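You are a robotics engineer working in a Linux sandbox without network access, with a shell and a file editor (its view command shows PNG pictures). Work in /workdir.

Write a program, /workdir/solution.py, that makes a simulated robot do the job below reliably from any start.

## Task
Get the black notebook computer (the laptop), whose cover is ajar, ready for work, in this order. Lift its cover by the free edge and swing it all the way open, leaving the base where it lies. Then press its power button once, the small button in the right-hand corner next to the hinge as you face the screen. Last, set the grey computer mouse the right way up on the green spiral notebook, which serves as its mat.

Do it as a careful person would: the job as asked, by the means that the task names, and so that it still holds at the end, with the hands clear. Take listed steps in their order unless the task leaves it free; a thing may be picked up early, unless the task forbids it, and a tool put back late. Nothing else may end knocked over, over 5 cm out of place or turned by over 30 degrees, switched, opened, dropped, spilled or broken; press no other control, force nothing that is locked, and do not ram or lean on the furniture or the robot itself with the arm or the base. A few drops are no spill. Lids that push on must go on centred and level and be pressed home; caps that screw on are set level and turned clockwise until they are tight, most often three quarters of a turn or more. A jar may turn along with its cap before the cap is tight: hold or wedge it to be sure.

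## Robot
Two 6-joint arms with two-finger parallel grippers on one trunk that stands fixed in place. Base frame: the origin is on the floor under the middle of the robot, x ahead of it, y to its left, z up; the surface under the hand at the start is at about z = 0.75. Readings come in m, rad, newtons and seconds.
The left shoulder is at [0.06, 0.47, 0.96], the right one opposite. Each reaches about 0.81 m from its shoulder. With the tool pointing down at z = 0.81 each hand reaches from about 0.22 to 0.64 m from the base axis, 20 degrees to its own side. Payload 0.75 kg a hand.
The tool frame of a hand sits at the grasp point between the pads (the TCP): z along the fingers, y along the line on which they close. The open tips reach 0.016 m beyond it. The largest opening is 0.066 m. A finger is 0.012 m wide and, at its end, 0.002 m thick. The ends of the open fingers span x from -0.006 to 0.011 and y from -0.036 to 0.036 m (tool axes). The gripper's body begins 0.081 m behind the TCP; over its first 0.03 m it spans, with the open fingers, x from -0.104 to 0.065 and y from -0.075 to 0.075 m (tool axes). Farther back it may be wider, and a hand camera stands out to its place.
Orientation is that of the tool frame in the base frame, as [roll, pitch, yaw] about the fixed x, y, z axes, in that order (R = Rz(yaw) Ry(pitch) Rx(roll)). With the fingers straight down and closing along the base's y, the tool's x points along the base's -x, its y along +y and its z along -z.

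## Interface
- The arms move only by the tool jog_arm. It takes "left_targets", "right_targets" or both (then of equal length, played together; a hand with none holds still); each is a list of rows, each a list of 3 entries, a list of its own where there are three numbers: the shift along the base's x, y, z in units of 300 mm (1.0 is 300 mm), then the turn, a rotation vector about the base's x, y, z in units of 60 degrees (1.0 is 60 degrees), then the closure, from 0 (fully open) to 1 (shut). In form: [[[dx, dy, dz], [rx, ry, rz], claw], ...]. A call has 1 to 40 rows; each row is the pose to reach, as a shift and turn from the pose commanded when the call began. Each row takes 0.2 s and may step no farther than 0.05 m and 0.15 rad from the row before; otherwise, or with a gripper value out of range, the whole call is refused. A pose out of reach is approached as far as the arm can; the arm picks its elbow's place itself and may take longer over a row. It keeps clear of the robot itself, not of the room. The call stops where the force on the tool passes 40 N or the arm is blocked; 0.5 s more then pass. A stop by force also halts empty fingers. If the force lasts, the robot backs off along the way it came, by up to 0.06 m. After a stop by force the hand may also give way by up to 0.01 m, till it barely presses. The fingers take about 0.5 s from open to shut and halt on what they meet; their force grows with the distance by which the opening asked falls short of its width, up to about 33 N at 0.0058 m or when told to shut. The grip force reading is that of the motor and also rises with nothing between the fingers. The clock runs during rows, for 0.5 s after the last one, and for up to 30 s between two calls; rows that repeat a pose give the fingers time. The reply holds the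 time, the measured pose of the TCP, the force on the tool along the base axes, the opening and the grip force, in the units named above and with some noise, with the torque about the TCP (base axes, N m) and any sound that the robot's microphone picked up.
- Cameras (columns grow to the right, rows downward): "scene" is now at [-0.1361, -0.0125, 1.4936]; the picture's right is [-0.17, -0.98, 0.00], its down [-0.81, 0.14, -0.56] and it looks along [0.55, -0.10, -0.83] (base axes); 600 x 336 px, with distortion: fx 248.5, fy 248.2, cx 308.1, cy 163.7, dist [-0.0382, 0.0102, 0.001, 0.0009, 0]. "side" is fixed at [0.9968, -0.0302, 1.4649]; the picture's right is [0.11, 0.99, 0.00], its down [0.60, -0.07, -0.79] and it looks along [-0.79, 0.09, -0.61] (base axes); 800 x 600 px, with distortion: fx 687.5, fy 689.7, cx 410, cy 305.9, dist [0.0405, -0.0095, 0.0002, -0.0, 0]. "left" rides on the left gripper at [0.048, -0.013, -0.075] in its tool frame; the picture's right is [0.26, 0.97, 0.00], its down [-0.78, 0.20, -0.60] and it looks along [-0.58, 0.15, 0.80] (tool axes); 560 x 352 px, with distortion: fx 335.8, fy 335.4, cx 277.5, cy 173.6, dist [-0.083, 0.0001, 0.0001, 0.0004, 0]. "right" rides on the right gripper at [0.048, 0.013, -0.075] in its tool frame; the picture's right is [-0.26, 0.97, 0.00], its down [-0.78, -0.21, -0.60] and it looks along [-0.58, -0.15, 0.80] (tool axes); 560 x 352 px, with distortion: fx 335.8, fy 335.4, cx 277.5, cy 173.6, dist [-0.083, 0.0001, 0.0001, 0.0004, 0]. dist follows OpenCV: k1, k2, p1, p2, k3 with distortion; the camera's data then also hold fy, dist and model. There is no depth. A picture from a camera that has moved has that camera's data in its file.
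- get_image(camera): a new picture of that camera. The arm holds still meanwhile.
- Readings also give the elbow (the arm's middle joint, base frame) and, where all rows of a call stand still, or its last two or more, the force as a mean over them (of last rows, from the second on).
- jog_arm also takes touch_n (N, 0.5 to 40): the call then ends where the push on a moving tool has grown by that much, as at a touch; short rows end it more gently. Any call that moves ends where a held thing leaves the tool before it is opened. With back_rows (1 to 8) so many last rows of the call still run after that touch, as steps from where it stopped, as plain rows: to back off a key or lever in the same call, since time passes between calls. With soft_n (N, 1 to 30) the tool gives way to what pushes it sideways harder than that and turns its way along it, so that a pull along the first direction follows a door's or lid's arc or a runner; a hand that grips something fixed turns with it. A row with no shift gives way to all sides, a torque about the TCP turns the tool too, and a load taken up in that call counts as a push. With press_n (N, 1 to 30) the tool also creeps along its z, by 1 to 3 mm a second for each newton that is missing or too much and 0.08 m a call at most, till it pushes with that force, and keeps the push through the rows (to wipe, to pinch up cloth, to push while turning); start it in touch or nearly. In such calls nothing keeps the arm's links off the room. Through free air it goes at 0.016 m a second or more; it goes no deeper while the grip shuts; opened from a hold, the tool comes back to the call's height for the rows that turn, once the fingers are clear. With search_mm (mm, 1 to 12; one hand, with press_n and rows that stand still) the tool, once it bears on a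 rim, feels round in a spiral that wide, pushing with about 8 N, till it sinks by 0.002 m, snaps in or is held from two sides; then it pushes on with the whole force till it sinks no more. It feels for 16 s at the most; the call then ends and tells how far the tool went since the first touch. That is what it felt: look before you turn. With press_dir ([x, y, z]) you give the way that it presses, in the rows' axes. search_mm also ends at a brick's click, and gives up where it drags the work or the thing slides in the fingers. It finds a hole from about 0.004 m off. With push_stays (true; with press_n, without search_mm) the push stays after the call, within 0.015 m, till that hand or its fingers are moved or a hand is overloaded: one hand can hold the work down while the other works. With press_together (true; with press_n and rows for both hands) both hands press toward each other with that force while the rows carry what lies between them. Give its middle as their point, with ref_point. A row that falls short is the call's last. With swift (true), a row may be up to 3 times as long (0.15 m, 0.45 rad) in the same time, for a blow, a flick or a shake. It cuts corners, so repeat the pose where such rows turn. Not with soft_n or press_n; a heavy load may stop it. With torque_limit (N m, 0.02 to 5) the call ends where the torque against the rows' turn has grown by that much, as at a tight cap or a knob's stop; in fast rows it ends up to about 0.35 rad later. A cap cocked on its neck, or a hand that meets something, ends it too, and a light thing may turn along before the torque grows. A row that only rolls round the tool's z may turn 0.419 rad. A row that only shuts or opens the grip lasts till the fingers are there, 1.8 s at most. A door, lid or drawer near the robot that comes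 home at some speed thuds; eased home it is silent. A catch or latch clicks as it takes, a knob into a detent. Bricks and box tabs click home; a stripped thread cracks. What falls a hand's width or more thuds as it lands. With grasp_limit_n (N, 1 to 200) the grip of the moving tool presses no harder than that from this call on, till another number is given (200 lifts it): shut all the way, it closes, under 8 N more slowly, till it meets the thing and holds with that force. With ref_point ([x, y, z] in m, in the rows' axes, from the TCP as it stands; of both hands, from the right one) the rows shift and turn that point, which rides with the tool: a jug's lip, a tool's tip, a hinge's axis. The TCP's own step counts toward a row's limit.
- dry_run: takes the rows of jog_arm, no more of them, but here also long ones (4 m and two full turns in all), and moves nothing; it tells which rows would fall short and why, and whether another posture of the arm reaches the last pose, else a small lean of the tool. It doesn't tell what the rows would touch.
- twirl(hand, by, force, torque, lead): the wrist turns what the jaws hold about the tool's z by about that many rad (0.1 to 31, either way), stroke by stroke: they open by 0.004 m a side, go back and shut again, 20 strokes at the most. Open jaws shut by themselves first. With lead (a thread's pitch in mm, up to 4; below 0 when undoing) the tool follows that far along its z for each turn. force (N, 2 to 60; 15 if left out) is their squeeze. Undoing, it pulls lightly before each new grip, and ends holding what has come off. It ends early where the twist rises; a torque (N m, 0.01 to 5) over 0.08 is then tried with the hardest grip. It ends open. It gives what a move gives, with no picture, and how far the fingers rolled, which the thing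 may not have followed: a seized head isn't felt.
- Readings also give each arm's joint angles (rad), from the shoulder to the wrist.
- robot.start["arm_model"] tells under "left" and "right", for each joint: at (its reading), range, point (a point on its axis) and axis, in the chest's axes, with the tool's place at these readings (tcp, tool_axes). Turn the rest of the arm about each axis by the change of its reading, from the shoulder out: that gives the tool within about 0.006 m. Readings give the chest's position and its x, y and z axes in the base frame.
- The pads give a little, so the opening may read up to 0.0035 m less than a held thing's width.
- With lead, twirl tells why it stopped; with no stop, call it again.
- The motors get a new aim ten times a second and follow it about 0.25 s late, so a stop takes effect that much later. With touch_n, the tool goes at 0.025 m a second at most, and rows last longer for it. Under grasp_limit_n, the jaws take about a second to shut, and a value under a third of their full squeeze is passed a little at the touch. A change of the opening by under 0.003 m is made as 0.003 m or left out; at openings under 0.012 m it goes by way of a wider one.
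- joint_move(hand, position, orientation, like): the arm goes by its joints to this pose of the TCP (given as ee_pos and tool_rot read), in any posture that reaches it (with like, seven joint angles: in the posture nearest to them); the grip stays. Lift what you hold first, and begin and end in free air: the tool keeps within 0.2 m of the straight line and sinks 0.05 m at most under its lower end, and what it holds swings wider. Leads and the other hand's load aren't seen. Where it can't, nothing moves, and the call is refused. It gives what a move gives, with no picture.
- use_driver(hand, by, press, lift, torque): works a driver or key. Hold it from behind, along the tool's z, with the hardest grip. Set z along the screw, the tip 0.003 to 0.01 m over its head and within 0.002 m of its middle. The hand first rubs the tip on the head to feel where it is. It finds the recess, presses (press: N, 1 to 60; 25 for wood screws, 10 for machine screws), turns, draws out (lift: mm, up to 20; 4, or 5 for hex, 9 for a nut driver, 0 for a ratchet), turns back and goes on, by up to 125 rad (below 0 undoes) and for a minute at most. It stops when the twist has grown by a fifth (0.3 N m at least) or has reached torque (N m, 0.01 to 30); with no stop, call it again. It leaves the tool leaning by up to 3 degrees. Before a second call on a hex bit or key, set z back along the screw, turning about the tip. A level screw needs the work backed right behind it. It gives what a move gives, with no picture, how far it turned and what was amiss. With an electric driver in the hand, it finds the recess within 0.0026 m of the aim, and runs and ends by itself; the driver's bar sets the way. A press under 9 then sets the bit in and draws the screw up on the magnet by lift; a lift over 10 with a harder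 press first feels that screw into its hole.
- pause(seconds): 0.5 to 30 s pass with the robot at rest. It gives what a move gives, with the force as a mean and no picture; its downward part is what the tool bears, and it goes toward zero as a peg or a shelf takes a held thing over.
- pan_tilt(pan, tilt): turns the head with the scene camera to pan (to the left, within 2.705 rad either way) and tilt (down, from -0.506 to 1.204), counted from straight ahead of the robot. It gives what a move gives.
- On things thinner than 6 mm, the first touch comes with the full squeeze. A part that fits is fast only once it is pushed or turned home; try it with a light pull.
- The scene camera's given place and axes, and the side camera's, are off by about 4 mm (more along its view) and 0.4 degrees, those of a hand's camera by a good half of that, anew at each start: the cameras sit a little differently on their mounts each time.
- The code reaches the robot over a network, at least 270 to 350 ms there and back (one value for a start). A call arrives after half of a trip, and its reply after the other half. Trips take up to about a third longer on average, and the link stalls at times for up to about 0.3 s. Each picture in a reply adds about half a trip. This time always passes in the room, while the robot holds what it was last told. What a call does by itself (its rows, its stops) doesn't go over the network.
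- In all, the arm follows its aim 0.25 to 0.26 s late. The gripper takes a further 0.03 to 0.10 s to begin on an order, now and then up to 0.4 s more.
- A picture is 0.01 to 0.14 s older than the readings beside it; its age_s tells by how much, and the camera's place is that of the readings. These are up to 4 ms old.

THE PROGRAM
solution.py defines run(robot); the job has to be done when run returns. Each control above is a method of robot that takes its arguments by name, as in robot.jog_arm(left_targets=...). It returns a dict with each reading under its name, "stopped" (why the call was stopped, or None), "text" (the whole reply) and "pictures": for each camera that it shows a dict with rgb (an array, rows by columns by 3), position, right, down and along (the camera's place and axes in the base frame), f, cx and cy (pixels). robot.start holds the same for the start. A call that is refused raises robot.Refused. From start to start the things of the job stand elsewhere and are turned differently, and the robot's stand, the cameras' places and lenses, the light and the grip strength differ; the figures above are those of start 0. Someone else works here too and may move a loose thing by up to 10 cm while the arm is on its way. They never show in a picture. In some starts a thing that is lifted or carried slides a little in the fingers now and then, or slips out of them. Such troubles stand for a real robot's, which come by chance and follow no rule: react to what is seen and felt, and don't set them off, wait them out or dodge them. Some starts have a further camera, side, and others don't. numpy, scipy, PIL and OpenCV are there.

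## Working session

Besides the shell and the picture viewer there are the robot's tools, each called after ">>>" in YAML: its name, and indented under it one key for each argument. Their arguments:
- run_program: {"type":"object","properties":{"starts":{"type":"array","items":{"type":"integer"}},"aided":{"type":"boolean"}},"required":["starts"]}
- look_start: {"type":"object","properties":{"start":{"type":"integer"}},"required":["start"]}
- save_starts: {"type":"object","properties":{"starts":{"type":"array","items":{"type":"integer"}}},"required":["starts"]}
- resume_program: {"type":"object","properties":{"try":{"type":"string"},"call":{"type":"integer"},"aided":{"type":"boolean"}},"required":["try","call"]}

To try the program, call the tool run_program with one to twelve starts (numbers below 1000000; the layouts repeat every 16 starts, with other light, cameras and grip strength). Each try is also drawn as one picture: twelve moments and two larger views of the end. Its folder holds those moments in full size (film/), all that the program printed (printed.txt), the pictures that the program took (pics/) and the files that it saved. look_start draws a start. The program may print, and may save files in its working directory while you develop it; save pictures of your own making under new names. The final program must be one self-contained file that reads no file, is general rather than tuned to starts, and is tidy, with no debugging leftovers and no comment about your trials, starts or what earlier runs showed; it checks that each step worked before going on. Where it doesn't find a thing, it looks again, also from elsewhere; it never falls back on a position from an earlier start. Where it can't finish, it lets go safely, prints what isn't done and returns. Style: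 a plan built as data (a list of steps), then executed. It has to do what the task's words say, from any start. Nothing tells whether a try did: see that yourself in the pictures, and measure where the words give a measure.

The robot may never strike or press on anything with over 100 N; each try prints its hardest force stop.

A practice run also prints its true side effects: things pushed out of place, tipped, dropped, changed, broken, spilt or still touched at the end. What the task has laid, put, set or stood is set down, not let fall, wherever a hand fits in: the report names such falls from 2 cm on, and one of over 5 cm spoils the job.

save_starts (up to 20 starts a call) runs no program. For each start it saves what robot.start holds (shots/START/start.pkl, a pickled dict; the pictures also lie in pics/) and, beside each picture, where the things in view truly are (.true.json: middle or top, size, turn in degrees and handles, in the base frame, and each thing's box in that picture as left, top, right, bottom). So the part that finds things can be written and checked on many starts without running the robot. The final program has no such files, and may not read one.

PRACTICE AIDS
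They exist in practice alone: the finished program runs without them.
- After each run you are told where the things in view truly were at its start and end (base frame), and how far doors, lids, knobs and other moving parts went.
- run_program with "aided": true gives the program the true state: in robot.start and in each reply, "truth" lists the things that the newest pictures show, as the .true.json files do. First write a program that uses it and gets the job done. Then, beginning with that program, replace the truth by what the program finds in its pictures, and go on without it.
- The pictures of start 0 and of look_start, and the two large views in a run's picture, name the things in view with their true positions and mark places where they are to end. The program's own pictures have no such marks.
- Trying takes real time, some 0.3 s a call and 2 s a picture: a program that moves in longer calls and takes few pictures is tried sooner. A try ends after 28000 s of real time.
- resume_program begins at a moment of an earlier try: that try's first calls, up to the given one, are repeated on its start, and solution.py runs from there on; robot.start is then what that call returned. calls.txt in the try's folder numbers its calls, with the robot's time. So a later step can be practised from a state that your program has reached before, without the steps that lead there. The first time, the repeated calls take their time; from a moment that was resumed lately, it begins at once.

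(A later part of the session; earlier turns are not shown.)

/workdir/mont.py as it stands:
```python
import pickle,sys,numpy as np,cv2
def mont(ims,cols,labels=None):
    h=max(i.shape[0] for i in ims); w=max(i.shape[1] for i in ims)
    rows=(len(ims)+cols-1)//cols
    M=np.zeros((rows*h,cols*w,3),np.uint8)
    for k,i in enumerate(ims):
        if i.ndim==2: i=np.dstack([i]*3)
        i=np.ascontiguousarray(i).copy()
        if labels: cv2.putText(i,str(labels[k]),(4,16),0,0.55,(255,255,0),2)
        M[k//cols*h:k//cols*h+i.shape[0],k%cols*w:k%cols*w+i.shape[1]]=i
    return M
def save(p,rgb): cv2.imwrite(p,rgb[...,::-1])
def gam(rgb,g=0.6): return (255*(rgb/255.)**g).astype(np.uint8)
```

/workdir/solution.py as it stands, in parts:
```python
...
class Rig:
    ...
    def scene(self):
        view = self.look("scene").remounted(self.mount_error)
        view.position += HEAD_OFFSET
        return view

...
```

View /workdir/runs/044_start3009/film.png

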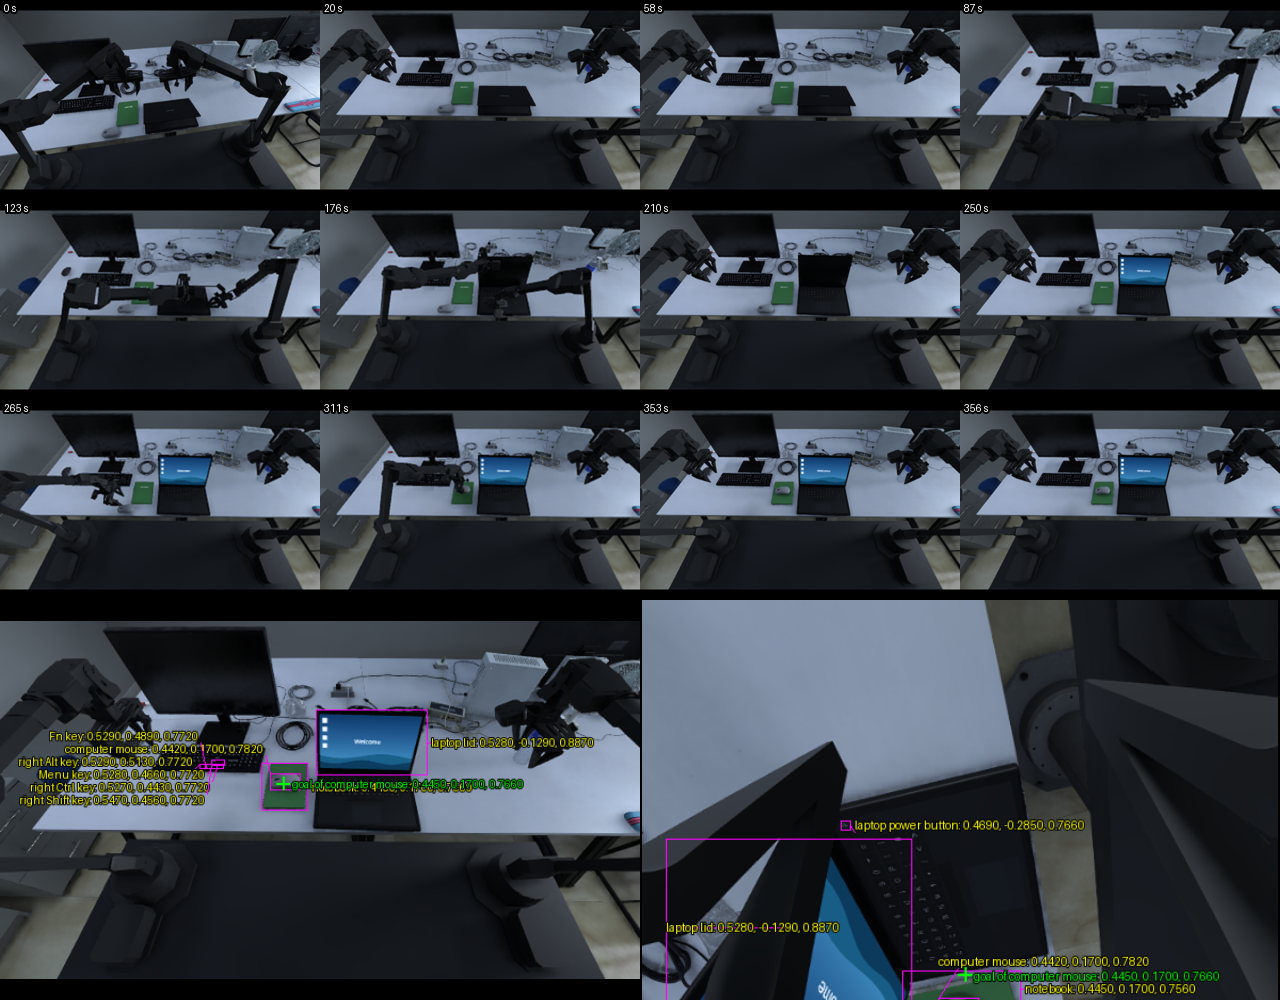

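>>> run_program:
  starts: [1008,1009,1010,1011,1012,1013,1014,1015,1020,1021]

```text
start 1008: the program ran to its end; ended at 389 s after 245 calls; force stops 0; side effects: none; picture: runs/045_start1008/film.png
truly, at the start (base frame, m): laptop lid middle [0.382, -0.03, 0.813], turned to 20.0 degrees (shut 0.0, open 105.0); computer mouse middle [0.28, 0.32, 0.769], turned 12.0 degrees; notebook middle [0.445, 0.27, 0.756], turned -90.0 degrees; laptop middle [0.375, -0.03, 0.76], turned 90.0 degrees
truly, at the end (base frame, m): laptop lid middle [0.532, -0.037, 0.887], turned to 105.0 degrees (shut 0.0, open 105.0); laptop power button middle [0.473, -0.193, 0.766], slid to -0.0 (shut 0.0, open 0.002); computer mouse middle [0.444, 0.264, 0.782], turned 12.0 degrees; notebook middle [0.445, 0.27, 0.756], turned -90.0 degrees; Right key middle [0.526, 0.48, 0.772], slid to -0.0 (shut 0.0, open 0.004); number pad 0 key middle [0.525, 0.447, 0.772], slid to -0.0 (shut 0.0, open 0.004); Down key middle [0.526, 0.498, 0.772], slid to -0.0 (shut 0.0, open 0.004); number pad dot key middle [0.524, 0.419, 0.772], slid to -0.0 (shut 0.0, open 0.004); right Ctrl key middle [0.528, 0.543, 0.772], slid to -0.0 (shut 0.0, open 0.004); number pad 1 key middle [0.544, 0.456, 0.772], slid to -0.0 (shut 0.0, open 0.004); number pad Enter key middle [0.533, 0.4, 0.772], slid to -0.0 (shut 0.0, open 0.004); number pad 2 key middle [0.543, 0.437, 0.772], slid to -0.0 (shut 0.0, open 0.004); number pad 3 key middle [0.543, 0.418, 0.772], slid to -0.0 (shut 0.0, open 0.004); right Shift key middle [0.547, 0.556, 0.772], slid to -0.0 (shut 0.0, open 0.004); number pad 4 key middle [0.563, 0.455, 0.772], slid to -0.0 (shut 0.0, open 0.004); number pad 5 key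 middle [0.562, 0.437, 0.772], slid to -0.0 (shut 0.0, open 0.004)
truly, parts that move: laptop lid turns from 0 (shut) to 105 (open) degrees: 20 at the start, 19.8 to 105 on the way, 105 at the end; Right key slides from 0 (shut) to 4 (open) mm: -0 at the start, -0 to -0 on the way, -0 at the end; number pad 0 key slides from 0 (shut) to 4 (open) mm: -0 at the start, -0 to -0 on the way, -0 at the end; Down key slides from 0 (shut) to 4 (open) mm: -0 at the start, -0 to -0 on the way, -0 at the end; number pad dot key slides from 0 (shut) to 4 (open) mm: -0 at the start, -0 to -0 on the way, -0 at the end; number pad Enter key slides from 0 (shut) to 4 (open) mm: -0 at the start, -0 to -0 on the way, -0 at the end; number pad 1 key slides from 0 (shut) to 4 (open) mm: -0 at the start, -0 to -0 on the way, -0 at the end; number pad 2 key slides from 0 (shut) to 4 (open) mm: -0 at the start, -0 to -0 on the way, -0 at the end
Trying to swing the cover all the way open: stopped in row 1 (right hand): the arm was blocked (hand on something outside); the commanded pose is now the measured one.
All steps are done.

start 1009: the program ran to its end; ended at 416 s after 258 calls; force stops 0; side effects: none; picture: runs/045_start1009/film.png
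truly, at the start (base frame, m): laptop lid middle [0.382, -0.13, 0.813], turned to 19.9 degrees (shut 0.0, open 105.0); computer mouse middle [0.293, 0.272, 0.769], turned 3.0 degrees; notebook middle [0.445, 0.17, 0.756], turned -90.0 degrees; laptop middle [0.375, -0.13, 0.76], turned 90.0 degrees
truly, at the end (base frame, m): laptop lid middle [0.515, -0.128, 0.887], turned to 105.0 degrees (shut 0.0, open 105.0); laptop power button middle [0.457, -0.285, 0.766], slid to -0.0 (shut 0.0, open 0.002); computer mouse middle [0.443, 0.167, 0.782], turned 5.0 degrees; notebook middle [0.445, 0.17, 0.756], turned -90.0 degrees; Menu key middle [0.528, 0.466, 0.772], slid to -0.0 (shut 0.0, open 0.004); right Ctrl key middle [0.527, 0.443, 0.772], slid to -0.0 (shut 0.0, open 0.004); Fn key middle [0.529, 0.49, 0.772], slid to -0.0 (shut 0.0, open 0.004); Left key middle [0.527, 0.417, 0.772], slid to -0.0 (shut 0.0, open 0.004); right Alt key middle [0.529, 0.513, 0.772], slid to -0.0 (shut 0.0, open 0.004); Down key middle [0.526, 0.398, 0.772], slid to -0.0 (shut 0.0, open 0.004); Right key middle [0.526, 0.38, 0.772], slid to -0.0 (shut 0.0, open 0.004); right Shift key middle [0.546, 0.456, 0.772], slid to -0.0 (shut 0.0, open 0.004); slash key middle [0.547, 0.491, 0.772], slid to -0.0 (shut 0.0, open 0.004); Up key middle [0.545, 0.398, 0.772], slid to -0.0 (shut 0.0, open 0.004); number pad 0 key middle [0.525, 0.347, 0.772], slid to -0.0 (shut 0.0, open 0.004); Space key middle [0.531, 0.583, 0.772], slid to -0.0 (shut 0.0, open 0.004)
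truly, parts that move: laptop lid turns from 0 (shut) to 105 (open) degrees: 19.9 at the start, 19.6 to 105 on the way, 105 at the end; Menu key slides from 0 (shut) to 4 (open) mm: -0 at the start, -0 to -0 on the way, -0 at the end; right Ctrl key slides from 0 (shut) to 4 (open) mm: -0 at the start, -0 to -0 on the way, -0 at the end; Fn key slides from 0 (shut) to 4 (open) mm: -0 at the start, -0 to -0 on the way, -0 at the end; Left key slides from 0 (shut) to 4 (open) mm: -0 at the start, -0 to -0 on the way, -0 at the end; right Alt key slides from 0 (shut) to 4 (open) mm: -0 at the start, -0 to -0 on the way, -0 at the end; Down key slides from 0 (shut) to 4 (open) mm: -0 at the start, -0 to -0 on the way, -0 at the end; Right key slides from 0 (shut) to 4 (open) mm: -0 at the start, -0 to -0 on the way, -0 at the end
All steps are done.

start 1010: the program ran to its end; ended at 361 s after 219 calls; force stops 0; side effects: none; picture: runs/045_start1010/film.png
truly, at the start (base frame, m): laptop lid middle [0.382, -0.03, 0.813], turned to 20.0 degrees (shut 0.0, open 105.0); computer mouse middle [0.282, 0.36, 0.769], turned 9.0 degrees; notebook middle [0.445, 0.27, 0.756], turned -90.0 degrees; laptop middle [0.375, -0.03, 0.76], turned 90.0 degrees
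truly, at the end (base frame, m): laptop lid middle [0.532, -0.034, 0.887], turned to 105.0 degrees (shut 0.0, open 105.0); laptop power button middle [0.478, -0.192, 0.766], slid to -0.0 (shut 0.0, open 0.002); computer mouse middle [0.447, 0.263, 0.782], turned 12.0 degrees; notebook middle [0.444, 0.27, 0.756], turned -90.0 degrees; Right key middle [0.526, 0.48, 0.772], slid to -0.0 (shut 0.0, open 0.004); number pad 0 key middle [0.525, 0.447, 0.772], slid to -0.0 (shut 0.0, open 0.004); Down key middle [0.526, 0.498, 0.772], slid to -0.0 (shut 0.0, open 0.004); number pad dot key middle [0.524, 0.419, 0.772], slid to -0.0 (shut 0.0, open 0.004); right Ctrl key middle [0.527, 0.543, 0.772], slid to -0.0 (shut 0.0, open 0.004); number pad Enter key middle [0.533, 0.4, 0.772], slid to -0.0 (shut 0.0, open 0.004); number pad 1 key middle [0.544, 0.456, 0.772], slid to -0.0 (shut 0.0, open 0.004); number pad 2 key middle [0.543, 0.437, 0.772], slid to -0.0 (shut 0.0, open 0.004); number pad 3 key middle [0.543, 0.419, 0.772], slid to -0.0 (shut 0.0, open 0.004); Fn key middle [0.529, 0.59, 0.772], slid to -0.0 (shut 0.0, open 0.004); right Shift key middle [0.546, 0.556, 0.772], slid to -0.0 (shut 0.0, open 0.004); number pad 5 key middle [0.562, 0.437, 0.772], slid to -0.0 (shut 0.0, open 0.004)
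truly, parts that move: laptop lid turns from 0 (shut) to 105 (open) degrees: 20 at the start, 19.8 to 105 on the way, 105 at the end; Right key slides from 0 (shut) to 4 (open) mm: -0 at the start, -0 to -0 on the way, -0 at the end; number pad 0 key slides from 0 (shut) to 4 (open) mm: -0 at the start, -0 to -0 on the way, -0 at the end; Down key slides from 0 (shut) to 4 (open) mm: -0 at the start, -0 to -0 on the way, -0 at the end; number pad dot key slides from 0 (shut) to 4 (open) mm: -0 at the start, -0 to -0 on the way, -0 at the end; right Ctrl key slides from 0 (shut) to 4 (open) mm: -0 at the start, -0 to -0 on the way, -0 at the end; number pad Enter key slides from 0 (shut) to 4 (open) mm: -0 at the start, -0 to -0 on the way, -0 at the end; number pad 1 key slides from 0 (shut) to 4 (open) mm: -0 at the start, -0 to -0 on the way, -0 at the end
All steps are done.

start 1011: the program ran to its end; ended at 364 s after 223 calls; force stops 0; side effects: none; picture: runs/045_start1011/film.png
truly, at the start (base frame, m): laptop lid middle [0.382, -0.13, 0.813], turned to 20.0 degrees (shut 0.0, open 105.0); computer mouse middle [0.275, 0.165, 0.769], turned 0.0 degrees; notebook middle [0.445, 0.17, 0.756], turned -90.0 degrees; laptop middle [0.375, -0.13, 0.76], turned 90.0 degrees
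truly, at the end (base frame, m): laptop lid middle [0.523, -0.129, 0.887], turned to 105.0 degrees (shut 0.0, open 105.0); computer mouse middle [0.446, 0.17, 0.782], turned 3.0 degrees; notebook middle [0.445, 0.17, 0.756], turned -90.0 degrees; Menu key middle [0.528, 0.466, 0.772], slid to -0.0 (shut 0.0, open 0.004); right Ctrl key middle [0.527, 0.443, 0.772], slid to -0.0 (shut 0.0, open 0.004); Fn key middle [0.529, 0.49, 0.772], slid to -0.0 (shut 0.0, open 0.004); Left key middle [0.527, 0.417, 0.772], slid to -0.0 (shut 0.0, open 0.004); right Alt key middle [0.529, 0.513, 0.772], slid to -0.0 (shut 0.0, open 0.004); Down key middle [0.526, 0.398, 0.772], slid to -0.0 (shut 0.0, open 0.004); Right key middle [0.526, 0.38, 0.772], slid to -0.0 (shut 0.0, open 0.004); right Shift key middle [0.546, 0.456, 0.772], slid to -0.0 (shut 0.0, open 0.004); Up key middle [0.545, 0.398, 0.772], slid to -0.0 (shut 0.0, open 0.004); number pad 0 key middle [0.525, 0.347, 0.772], slid to -0.0 (shut 0.0, open 0.004); Space key middle [0.531, 0.583, 0.772], slid to -0.0 (shut 0.0, open 0.004); M key middle [0.549, 0.548, 0.772], slid to -0.0 (shut 0.0, open 0.004); Enter key middle [0.565, 0.451, 0.772], slid to -0.0 (shut 0.0, open 0.004)
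truly, parts that move: laptop lid turns from 0 (shut) to 105 (open) degrees: 20 at the start, 19.8 to 105 on the way, 105 at the end; Menu key slides from 0 (shut) to 4 (open) mm: -0 at the start, -0 to -0 on the way, -0 at the end; right Ctrl key slides from 0 (shut) to 4 (open) mm: -0 at the start, -0 to -0 on the way, -0 at the end; Fn key slides from 0 (shut) to 4 (open) mm: -0 at the start, -0 to -0 on the way, -0 at the end; Left key slides from 0 (shut) to 4 (open) mm: -0 at the start, -0 to -0 on the way, -0 at the end; right Alt key slides from 0 (shut) to 4 (open) mm: -0 at the start, -0 to -0 on the way, -0 at the end; Down key slides from 0 (shut) to 4 (open) mm: -0 at the start, -0 to -0 on the way, -0 at the end; Right key slides from 0 (shut) to 4 (open) mm: -0 at the start, -0 to -0 on the way, -0 at the end
All steps are done.

start 1012: the program ran to its end; ended at 380 s after 228 calls; force stops 0; side effects: none; picture: runs/045_start1012/film.png
truly, at the start (base frame, m): laptop lid middle [0.432, -0.13, 0.813], turned to 20.0 degrees (shut 0.0, open 105.0); computer mouse middle [0.332, 0.226, 0.769], turned 172.0 degrees; notebook middle [0.495, 0.17, 0.756], turned -90.0 degrees; laptop middle [0.425, -0.13, 0.76], turned 90.0 degrees
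truly, at the end (base frame, m): laptop lid middle [0.58, -0.136, 0.887], turned to 105.0 degrees (shut 0.0, open 105.0); computer mouse middle [0.485, 0.169, 0.782], turned 171.0 degrees; notebook middle [0.495, 0.17, 0.756], turned -90.0 degrees; Menu key middle [0.578, 0.466, 0.772], slid to -0.0 (shut 0.0, open 0.004); right Ctrl key middle [0.577, 0.443, 0.772], slid to -0.0 (shut 0.0, open 0.004); Fn key middle [0.579, 0.49, 0.772], slid to -0.0 (shut 0.0, open 0.004); Left key middle [0.577, 0.417, 0.772], slid to -0.0 (shut 0.0, open 0.004); right Alt key middle [0.579, 0.513, 0.772], slid to -0.0 (shut 0.0, open 0.004); Right key middle [0.576, 0.38, 0.772], slid to -0.0 (shut 0.0, open 0.004); right Shift key middle [0.596, 0.456, 0.772], slid to -0.0 (shut 0.0, open 0.004); number pad 0 key middle [0.575, 0.347, 0.772], slid to -0.0 (shut 0.0, open 0.004); Space key middle [0.581, 0.583, 0.772], slid to -0.0 (shut 0.0, open 0.004); number pad dot key middle [0.574, 0.319, 0.772], slid to -0.0 (shut 0.0, open 0.004); number pad 1 key middle [0.594, 0.356, 0.772], slid to -0.0 (shut 0.0, open 0.004); Enter key middle [0.615, 0.451, 0.772], slid to -0.0 (shut 0.0, open 0.004); number pad 2 key middle [0.593, 0.337, 0.772], slid to -0.0 (shut 0.0, open 0.004)
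truly, parts that move: laptop lid turns from 0 (shut) to 105 (open) degrees: 20 at the start, 19.8 to 105 on the way, 105 at the end; Menu key slides from 0 (shut) to 4 (open) mm: -0 at the start, -0 to -0 on the way, -0 at the end; right Ctrl key slides from 0 (shut) to 4 (open) mm: -0 at the start, -0 to -0 on the way, -0 at the end; Fn key slides from 0 (shut) to 4 (open) mm: -0 at the start, -0 to -0 on the way, -0 at the end; Left key slides from 0 (shut) to 4 (open) mm: -0 at the start, -0 to -0 on the way, -0 at the end; right Alt key slides from 0 (shut) to 4 (open) mm: -0 at the start, -0 to -0 on the way, -0 at the end; Down key slides from 0 (shut) to 4 (open) mm: -0 at the start, -0 to -0 on the way, -0 at the end; Right key slides from 0 (shut) to 4 (open) mm: -0 at the start, -0 to -0 on the way, -0 at the end
All steps are done.

start 1013: the program ran to its end; ended at 358 s after 223 calls; force stops 0; side effects: none; picture: runs/045_start1013/film.png
truly, at the start (base frame, m): laptop lid middle [0.382, -0.08, 0.813], turned to 20.0 degrees (shut 0.0, open 105.0); computer mouse middle [0.289, 0.209, 0.769], turned -176.0 degrees; notebook middle [0.445, 0.22, 0.756], turned -90.0 degrees; laptop middle [0.375, -0.08, 0.76], turned 90.0 degrees
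truly, at the end (base frame, m): laptop lid middle [0.525, -0.081, 0.887], turned to 105.0 degrees (shut 0.0, open 105.0); laptop power button middle [0.474, -0.24, 0.766], slid to -0.0 (shut 0.0, open 0.002); computer mouse middle [0.445, 0.212, 0.782], turned -175.0 degrees; notebook middle [0.445, 0.22, 0.756], turned -90.0 degrees; right Ctrl key middle [0.527, 0.493, 0.772], slid to -0.0 (shut 0.0, open 0.004); Right key middle [0.526, 0.43, 0.772], slid to -0.0 (shut 0.0, open 0.004); Menu key middle [0.528, 0.516, 0.772], slid to -0.0 (shut 0.0, open 0.004); number pad 0 key middle [0.525, 0.397, 0.772], slid to -0.0 (shut 0.0, open 0.004); Fn key middle [0.529, 0.539, 0.772], slid to -0.0 (shut 0.0, open 0.004); right Alt key middle [0.529, 0.563, 0.772], slid to -0.0 (shut 0.0, open 0.004); number pad dot key middle [0.524, 0.369, 0.772], slid to -0.0 (shut 0.0, open 0.004); right Shift key middle [0.547, 0.506, 0.772], slid to -0.0 (shut 0.0, open 0.004); number pad Enter key middle [0.533, 0.35, 0.772], slid to -0.0 (shut 0.0, open 0.004); Enter key middle [0.565, 0.501, 0.772], slid to -0.0 (shut 0.0, open 0.004); Space key middle [0.531, 0.633, 0.772], slid to -0.0 (shut 0.0, open 0.004); End key middle [0.582, 0.447, 0.772], slid to -0.0 (shut 0.0, open 0.004)
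truly, parts that move: laptop lid turns from 0 (shut) to 105 (open) degrees: 20 at the start, 19.8 to 105 on the way, 105 at the end; Left key slides from 0 (shut) to 4 (open) mm: -0 at the start, -0 to -0 on the way, -0 at the end; Down key slides from 0 (shut) to 4 (open) mm: -0 at the start, -0 to -0 on the way, -0 at the end; right Ctrl key slides from 0 (shut) to 4 (open) mm: -0 at the start, -0 to -0 on the way, -0 at the end; Right key slides from 0 (shut) to 4 (open) mm: -0 at the start, -0 to -0 on the way, -0 at the end; Menu key slides from 0 (shut) to 4 (open) mm: -0 at the start, -0 to -0 on the way, -0 at the end; number pad 0 key slides from 0 (shut) to 4 (open) mm: -0 at the start, -0 to -0 on the way, -0 at the end; Fn key slides from 0 (shut) to 4 (open) mm: -0 at the start, -0 to -0 on the way, -0 at the end
Trying to swing the cover all the way open: stopped in row 4 (right hand): the arm was blocked (hand on something outside); the commanded pose is now the measured one.
All steps are done.

start 1014: the program ran to its end; ended at 410 s after 252 calls; force stops 0; side effects: none; picture: runs/045_start1014/film.png
truly, at the start (base frame, m): laptop lid middle [0.382, -0.08, 0.813], turned to 19.9 degrees (shut 0.0, open 105.0); computer mouse middle [0.279, 0.207, 0.769], turned 0.0 degrees; notebook middle [0.445, 0.22, 0.756], turned -90.0 degrees; laptop middle [0.375, -0.08, 0.76], turned 90.0 degrees
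truly, at the end (base frame, m): laptop lid middle [0.526, -0.079, 0.887], turned to 105.0 degrees (shut 0.0, open 105.0); laptop power button middle [0.476, -0.239, 0.766], slid to -0.0 (shut 0.0, open 0.002); computer mouse middle [0.444, 0.215, 0.782], turned 0.0 degrees; notebook middle [0.445, 0.22, 0.756], turned -90.0 degrees; Left key middle [0.527, 0.467, 0.772], slid to -0.0 (shut 0.0, open 0.004); Down key middle [0.526, 0.448, 0.772], slid to -0.0 (shut 0.0, open 0.004); right Ctrl key middle [0.527, 0.493, 0.772], slid to -0.0 (shut 0.0, open 0.004); Right key middle [0.526, 0.43, 0.772], slid to -0.0 (shut 0.0, open 0.004); Menu key middle [0.528, 0.516, 0.772], slid to -0.0 (shut 0.0, open 0.004); number pad 0 key middle [0.525, 0.397, 0.772], slid to -0.0 (shut 0.0, open 0.004); Fn key middle [0.529, 0.54, 0.772], slid to -0.0 (shut 0.0, open 0.004); Up key middle [0.545, 0.448, 0.772], slid to -0.0 (shut 0.0, open 0.004); number pad dot key middle [0.524, 0.369, 0.772], slid to -0.0 (shut 0.0, open 0.004); right Alt key middle [0.529, 0.563, 0.772], slid to -0.0 (shut 0.0, open 0.004); right Shift key middle [0.546, 0.506, 0.772], slid to -0.0 (shut 0.0, open 0.004); number pad 1 key middle [0.544, 0.406, 0.772], slid to -0.0 (shut 0.0, open 0.004)
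truly, parts that move: laptop lid turns from 0 (shut) to 105 (open) degrees: 19.9 at the start, 19.7 to 105 on the way, 105 at the end; Left key slides from 0 (shut) to 4 (open) mm: -0 at the start, -0 to -0 on the way, -0 at the end; Down key slides from 0 (shut) to 4 (open) mm: -0 at the start, -0 to -0 on the way, -0 at the end; right Ctrl key slides from 0 (shut) to 4 (open) mm: -0 at the start, -0 to -0 on the way, -0 at the end; Right key slides from 0 (shut) to 4 (open) mm: -0 at the start, -0 to -0 on the way, -0 at the end; Menu key slides from 0 (shut) to 4 (open) mm: -0 at the start, -0 to -0 on the way, -0 at the end; number pad 0 key slides from 0 (shut) to 4 (open) mm: -0 at the start, -0 to -0 on the way, -0 at the end; Fn key slides from 0 (shut) to 4 (open) mm: -0 at the start, -0 to -0 on the way, -0 at the end
Trying to lift the cover by its free edge: stopped in row 4 (left hand): the held thing left the tool; the commanded pose is now the measured one.
All steps are done.

start 1015: the program ran to its end; ended at 394 s after 231 calls; force stops 0; side effects: none; picture: runs/045_start1015/film.png
truly, at the start (base frame, m): laptop lid middle [0.382, -0.08, 0.813], turned to 19.9 degrees (shut 0.0, open 105.0); computer mouse middle [0.295, 0.2, 0.769], turned 0.0 degrees; notebook middle [0.506, 0.223, 0.756], turned -95.0 degrees; laptop middle [0.375, -0.08, 0.76], turned 90.0 degrees
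truly, at the end (base frame, m): laptop lid middle [0.523, -0.078, 0.887], turned to 105.0 degrees (shut 0.0, open 105.0); laptop power button middle [0.473, -0.237, 0.766], slid to -0.0 (shut 0.0, open 0.002); computer mouse middle [0.505, 0.224, 0.782], turned -1.0 degrees; notebook middle [0.506, 0.223, 0.756], turned -95.0 degrees; Left key middle [0.527, 0.467, 0.772], slid to -0.0 (shut 0.0, open 0.004); Down key middle [0.526, 0.448, 0.772], slid to -0.0 (shut 0.0, open 0.004); right Ctrl key middle [0.527, 0.493, 0.772], slid to -0.0 (shut 0.0, open 0.004); Right key middle [0.526, 0.43, 0.772], slid to -0.0 (shut 0.0, open 0.004); Menu key middle [0.528, 0.516, 0.772], slid to -0.0 (shut 0.0, open 0.004); number pad 0 key middle [0.525, 0.397, 0.772], slid to -0.0 (shut 0.0, open 0.004); Fn key middle [0.529, 0.539, 0.772], slid to -0.0 (shut 0.0, open 0.004); number pad dot key middle [0.524, 0.369, 0.772], slid to -0.0 (shut 0.0, open 0.004); Up key middle [0.545, 0.448, 0.772], slid to -0.0 (shut 0.0, open 0.004); right Alt key middle [0.529, 0.563, 0.772], slid to -0.0 (shut 0.0, open 0.004); right Shift key middle [0.547, 0.506, 0.772], slid to -0.0 (shut 0.0, open 0.004); number pad 1 key middle [0.544, 0.406, 0.772], slid to -0.0 (shut 0.0, open 0.004)
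truly, parts that move: laptop lid turns from 0 (shut) to 105 (open) degrees: 19.9 at the start, 19.7 to 105 on the way, 105 at the end; Left key slides from 0 (shut) to 4 (open) mm: -0 at the start, -0 to -0 on the way, -0 at the end; Down key slides from 0 (shut) to 4 (open) mm: -0 at the start, -0 to -0 on the way, -0 at the end; right Ctrl key slides from 0 (shut) to 4 (open) mm: -0 at the start, -0 to -0 on the way, -0 at the end; Right key slides from 0 (shut) to 4 (open) mm: -0 at the start, -0 to -0 on the way, -0 at the end; Menu key slides from 0 (shut) to 4 (open) mm: -0 at the start, -0 to -0 on the way, -0 at the end; number pad 0 key slides from 0 (shut) to 4 (open) mm: -0 at the start, -0 to -0 on the way, -0 at the end; Fn key slides from 0 (shut) to 4 (open) mm: -0 at the start, -0 to -0 on the way, -0 at the end
Trying to set the mouse on the notebook: the mouse is no longer where it was seen.
All steps are done.

start 1020: the program ran to its end; ended at 373 s after 234 calls; force stops 0; side effects: none; picture: runs/045_start1020/film.png
truly, at the start (base frame, m): laptop lid middle [0.332, -0.13, 0.813], turned to 19.9 degrees (shut 0.0, open 105.0); computer mouse middle [0.236, 0.2, 0.769], turned 14.0 degrees; notebook middle [0.409, 0.181, 0.756], turned 89.0 degrees; laptop middle [0.325, -0.13, 0.76], turned 90.0 degrees
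truly, at the end (base frame, m): laptop lid middle [0.471, -0.126, 0.887], turned to 105.0 degrees (shut 0.0, open 105.0); laptop power button middle [0.423, -0.286, 0.766], slid to -0.0 (shut 0.0, open 0.002); computer mouse middle [0.409, 0.181, 0.782], turned 16.0 degrees; notebook middle [0.409, 0.181, 0.756], turned 89.0 degrees; Menu key middle [0.478, 0.466, 0.772], slid to -0.0 (shut 0.0, open 0.004); right Ctrl key middle [0.477, 0.443, 0.772], slid to -0.0 (shut 0.0, open 0.004); Fn key middle [0.479, 0.49, 0.772], slid to -0.0 (shut 0.0, open 0.004); Left key middle [0.477, 0.417, 0.772], slid to -0.0 (shut 0.0, open 0.004); right Alt key middle [0.479, 0.513, 0.772], slid to -0.0 (shut 0.0, open 0.004); Down key middle [0.476, 0.398, 0.772], slid to -0.0 (shut 0.0, open 0.004); right Shift key middle [0.497, 0.456, 0.772], slid to -0.0 (shut 0.0, open 0.004); Right key middle [0.476, 0.38, 0.772], slid to -0.0 (shut 0.0, open 0.004); slash key middle [0.497, 0.491, 0.772], slid to -0.0 (shut 0.0, open 0.004); dot key middle [0.498, 0.51, 0.772], slid to -0.0 (shut 0.0, open 0.004); Up key middle [0.495, 0.398, 0.772], slid to -0.0 (shut 0.0, open 0.004); comma key middle [0.498, 0.529, 0.772], slid to -0.0 (shut 0.0, open 0.004)
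truly, parts that move: laptop lid turns from 0 (shut) to 105 (open) degrees: 19.9 at the start, 19.7 to 105 on the way, 105 at the end; Menu key slides from 0 (shut) to 4 (open) mm: -0 at the start, -0 to -0 on the way, -0 at the end; right Ctrl key slides from 0 (shut) to 4 (open) mm: -0 at the start, -0 to -0 on the way, -0 at the end; Fn key slides from 0 (shut) to 4 (open) mm: -0 at the start, -0 to -0 on the way, -0 at the end; Left key slides from 0 (shut) to 4 (open) mm: -0 at the start, -0 to -0 on the way, -0 at the end; right Alt key slides from 0 (shut) to 4 (open) mm: -0 at the start, -0 to -0 on the way, -0 at the end; Down key slides from 0 (shut) to 4 (open) mm: -0 at the start, -0 to -0 on the way, -0 at the end; Right key slides from 0 (shut) to 4 (open) mm: -0 at the start, -0 to -0 on the way, -0 at the end
All steps are done.

start 1021: the program ran to its end; ended at 344 s after 220 calls; force stops 0; side effects: none; picture: runs/045_start1021/film.png
truly, at the start (base frame, m): laptop lid middle [0.332, -0.13, 0.813], turned to 19.9 degrees (shut 0.0, open 105.0); computer mouse middle [0.245, 0.15, 0.769], turned 0.0 degrees; notebook middle [0.41, 0.169, 0.756], turned 98.0 degrees; laptop middle [0.325, -0.13, 0.76], turned 90.0 degrees
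truly, at the end (base frame, m): laptop lid middle [0.471, -0.128, 0.887], turned to 105.0 degrees (shut 0.0, open 105.0); laptop power button middle [0.422, -0.288, 0.766], slid to -0.0 (shut 0.0, open 0.002); computer mouse middle [0.408, 0.175, 0.782], turned 0.0 degrees; notebook middle [0.41, 0.169, 0.756], turned 98.0 degrees; Menu key middle [0.478, 0.466, 0.772], slid to -0.0 (shut 0.0, open 0.004); right Ctrl key middle [0.477, 0.443, 0.772], slid to -0.0 (shut 0.0, open 0.004); Fn key middle [0.479, 0.49, 0.772], slid to -0.0 (shut 0.0, open 0.004); Left key middle [0.477, 0.417, 0.772], slid to -0.0 (shut 0.0, open 0.004); right Alt key middle [0.479, 0.513, 0.772], slid to -0.0 (shut 0.0, open 0.004); Down key middle [0.476, 0.398, 0.772], slid to -0.0 (shut 0.0, open 0.004); Right key middle [0.476, 0.38, 0.772], slid to -0.0 (shut 0.0, open 0.004); right Shift key middle [0.496, 0.456, 0.772], slid to -0.0 (shut 0.0, open 0.004); slash key middle [0.497, 0.491, 0.772], slid to -0.0 (shut 0.0, open 0.004); dot key middle [0.498, 0.51, 0.772], slid to -0.0 (shut 0.0, open 0.004); Up key middle [0.495, 0.398, 0.772], slid to -0.0 (shut 0.0, open 0.004); comma key middle [0.498, 0.529, 0.772], slid to -0.0 (shut 0.0, open 0.004)
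truly, parts that move: laptop lid turns from 0 (shut) to 105 (open) degrees: 19.9 at the start, 19.6 to 105 on the way, 105 at the end; Menu key slides from 0 (shut) to 4 (open) mm: -0 at the start, -0 to -0 on the way, -0 at the end; right Ctrl key slides from 0 (shut) to 4 (open) mm: -0 at the start, -0 to -0 on the way, -0 at the end; Fn key slides from 0 (shut) to 4 (open) mm: -0 at the start, -0 to -0 on the way, -0 at the end; Left key slides from 0 (shut) to 4 (open) mm: -0 at the start, -0 to -0 on the way, -0 at the end; right Alt key slides from 0 (shut) to 4 (open) mm: -0 at the start, -0 to -0 on the way, -0 at the end; Down key slides from 0 (shut) to 4 (open) mm: -0 at the start, -0 to -0 on the way, -0 at the end; Right key slides from 0 (shut) to 4 (open) mm: -0 at the start, -0 to -0 on the way, -0 at the end
All steps are done.
```

```bash
cd /workdir && cp solution.py solution_final_v7.py && ls runs/045_start1008/film | tail -3; ls runs/045_start1008/pics | tail -3; cat > ends.py <<'E'
import sys,glob
from mont import *
from PIL import Image
ims=[];lab=[]
for d in sorted(glob.glob(f'runs/{sys.argv[1]}_*')):
    f=sorted(glob.glob(d+'/pics/*scene.png'))[-1]
    im=np.array(Image.open(f).convert('RGB'))[70:210,170:410]
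    ims.append(cv2.resize(gam(im,0.7),None,fx=1.7,fy=1.7,interpolation=cv2.INTER_CUBIC)); lab.append(d.split('start')[1]+' '+f.split('/')[-1][:3])
save('tmp/a.png',mont(ims,3,lab))
E
python3 ends.py 045
```

```text
09_325s.png
10_386s.png
11_389s.png
275_scene.png
276_scene.json
276_scene.png
```

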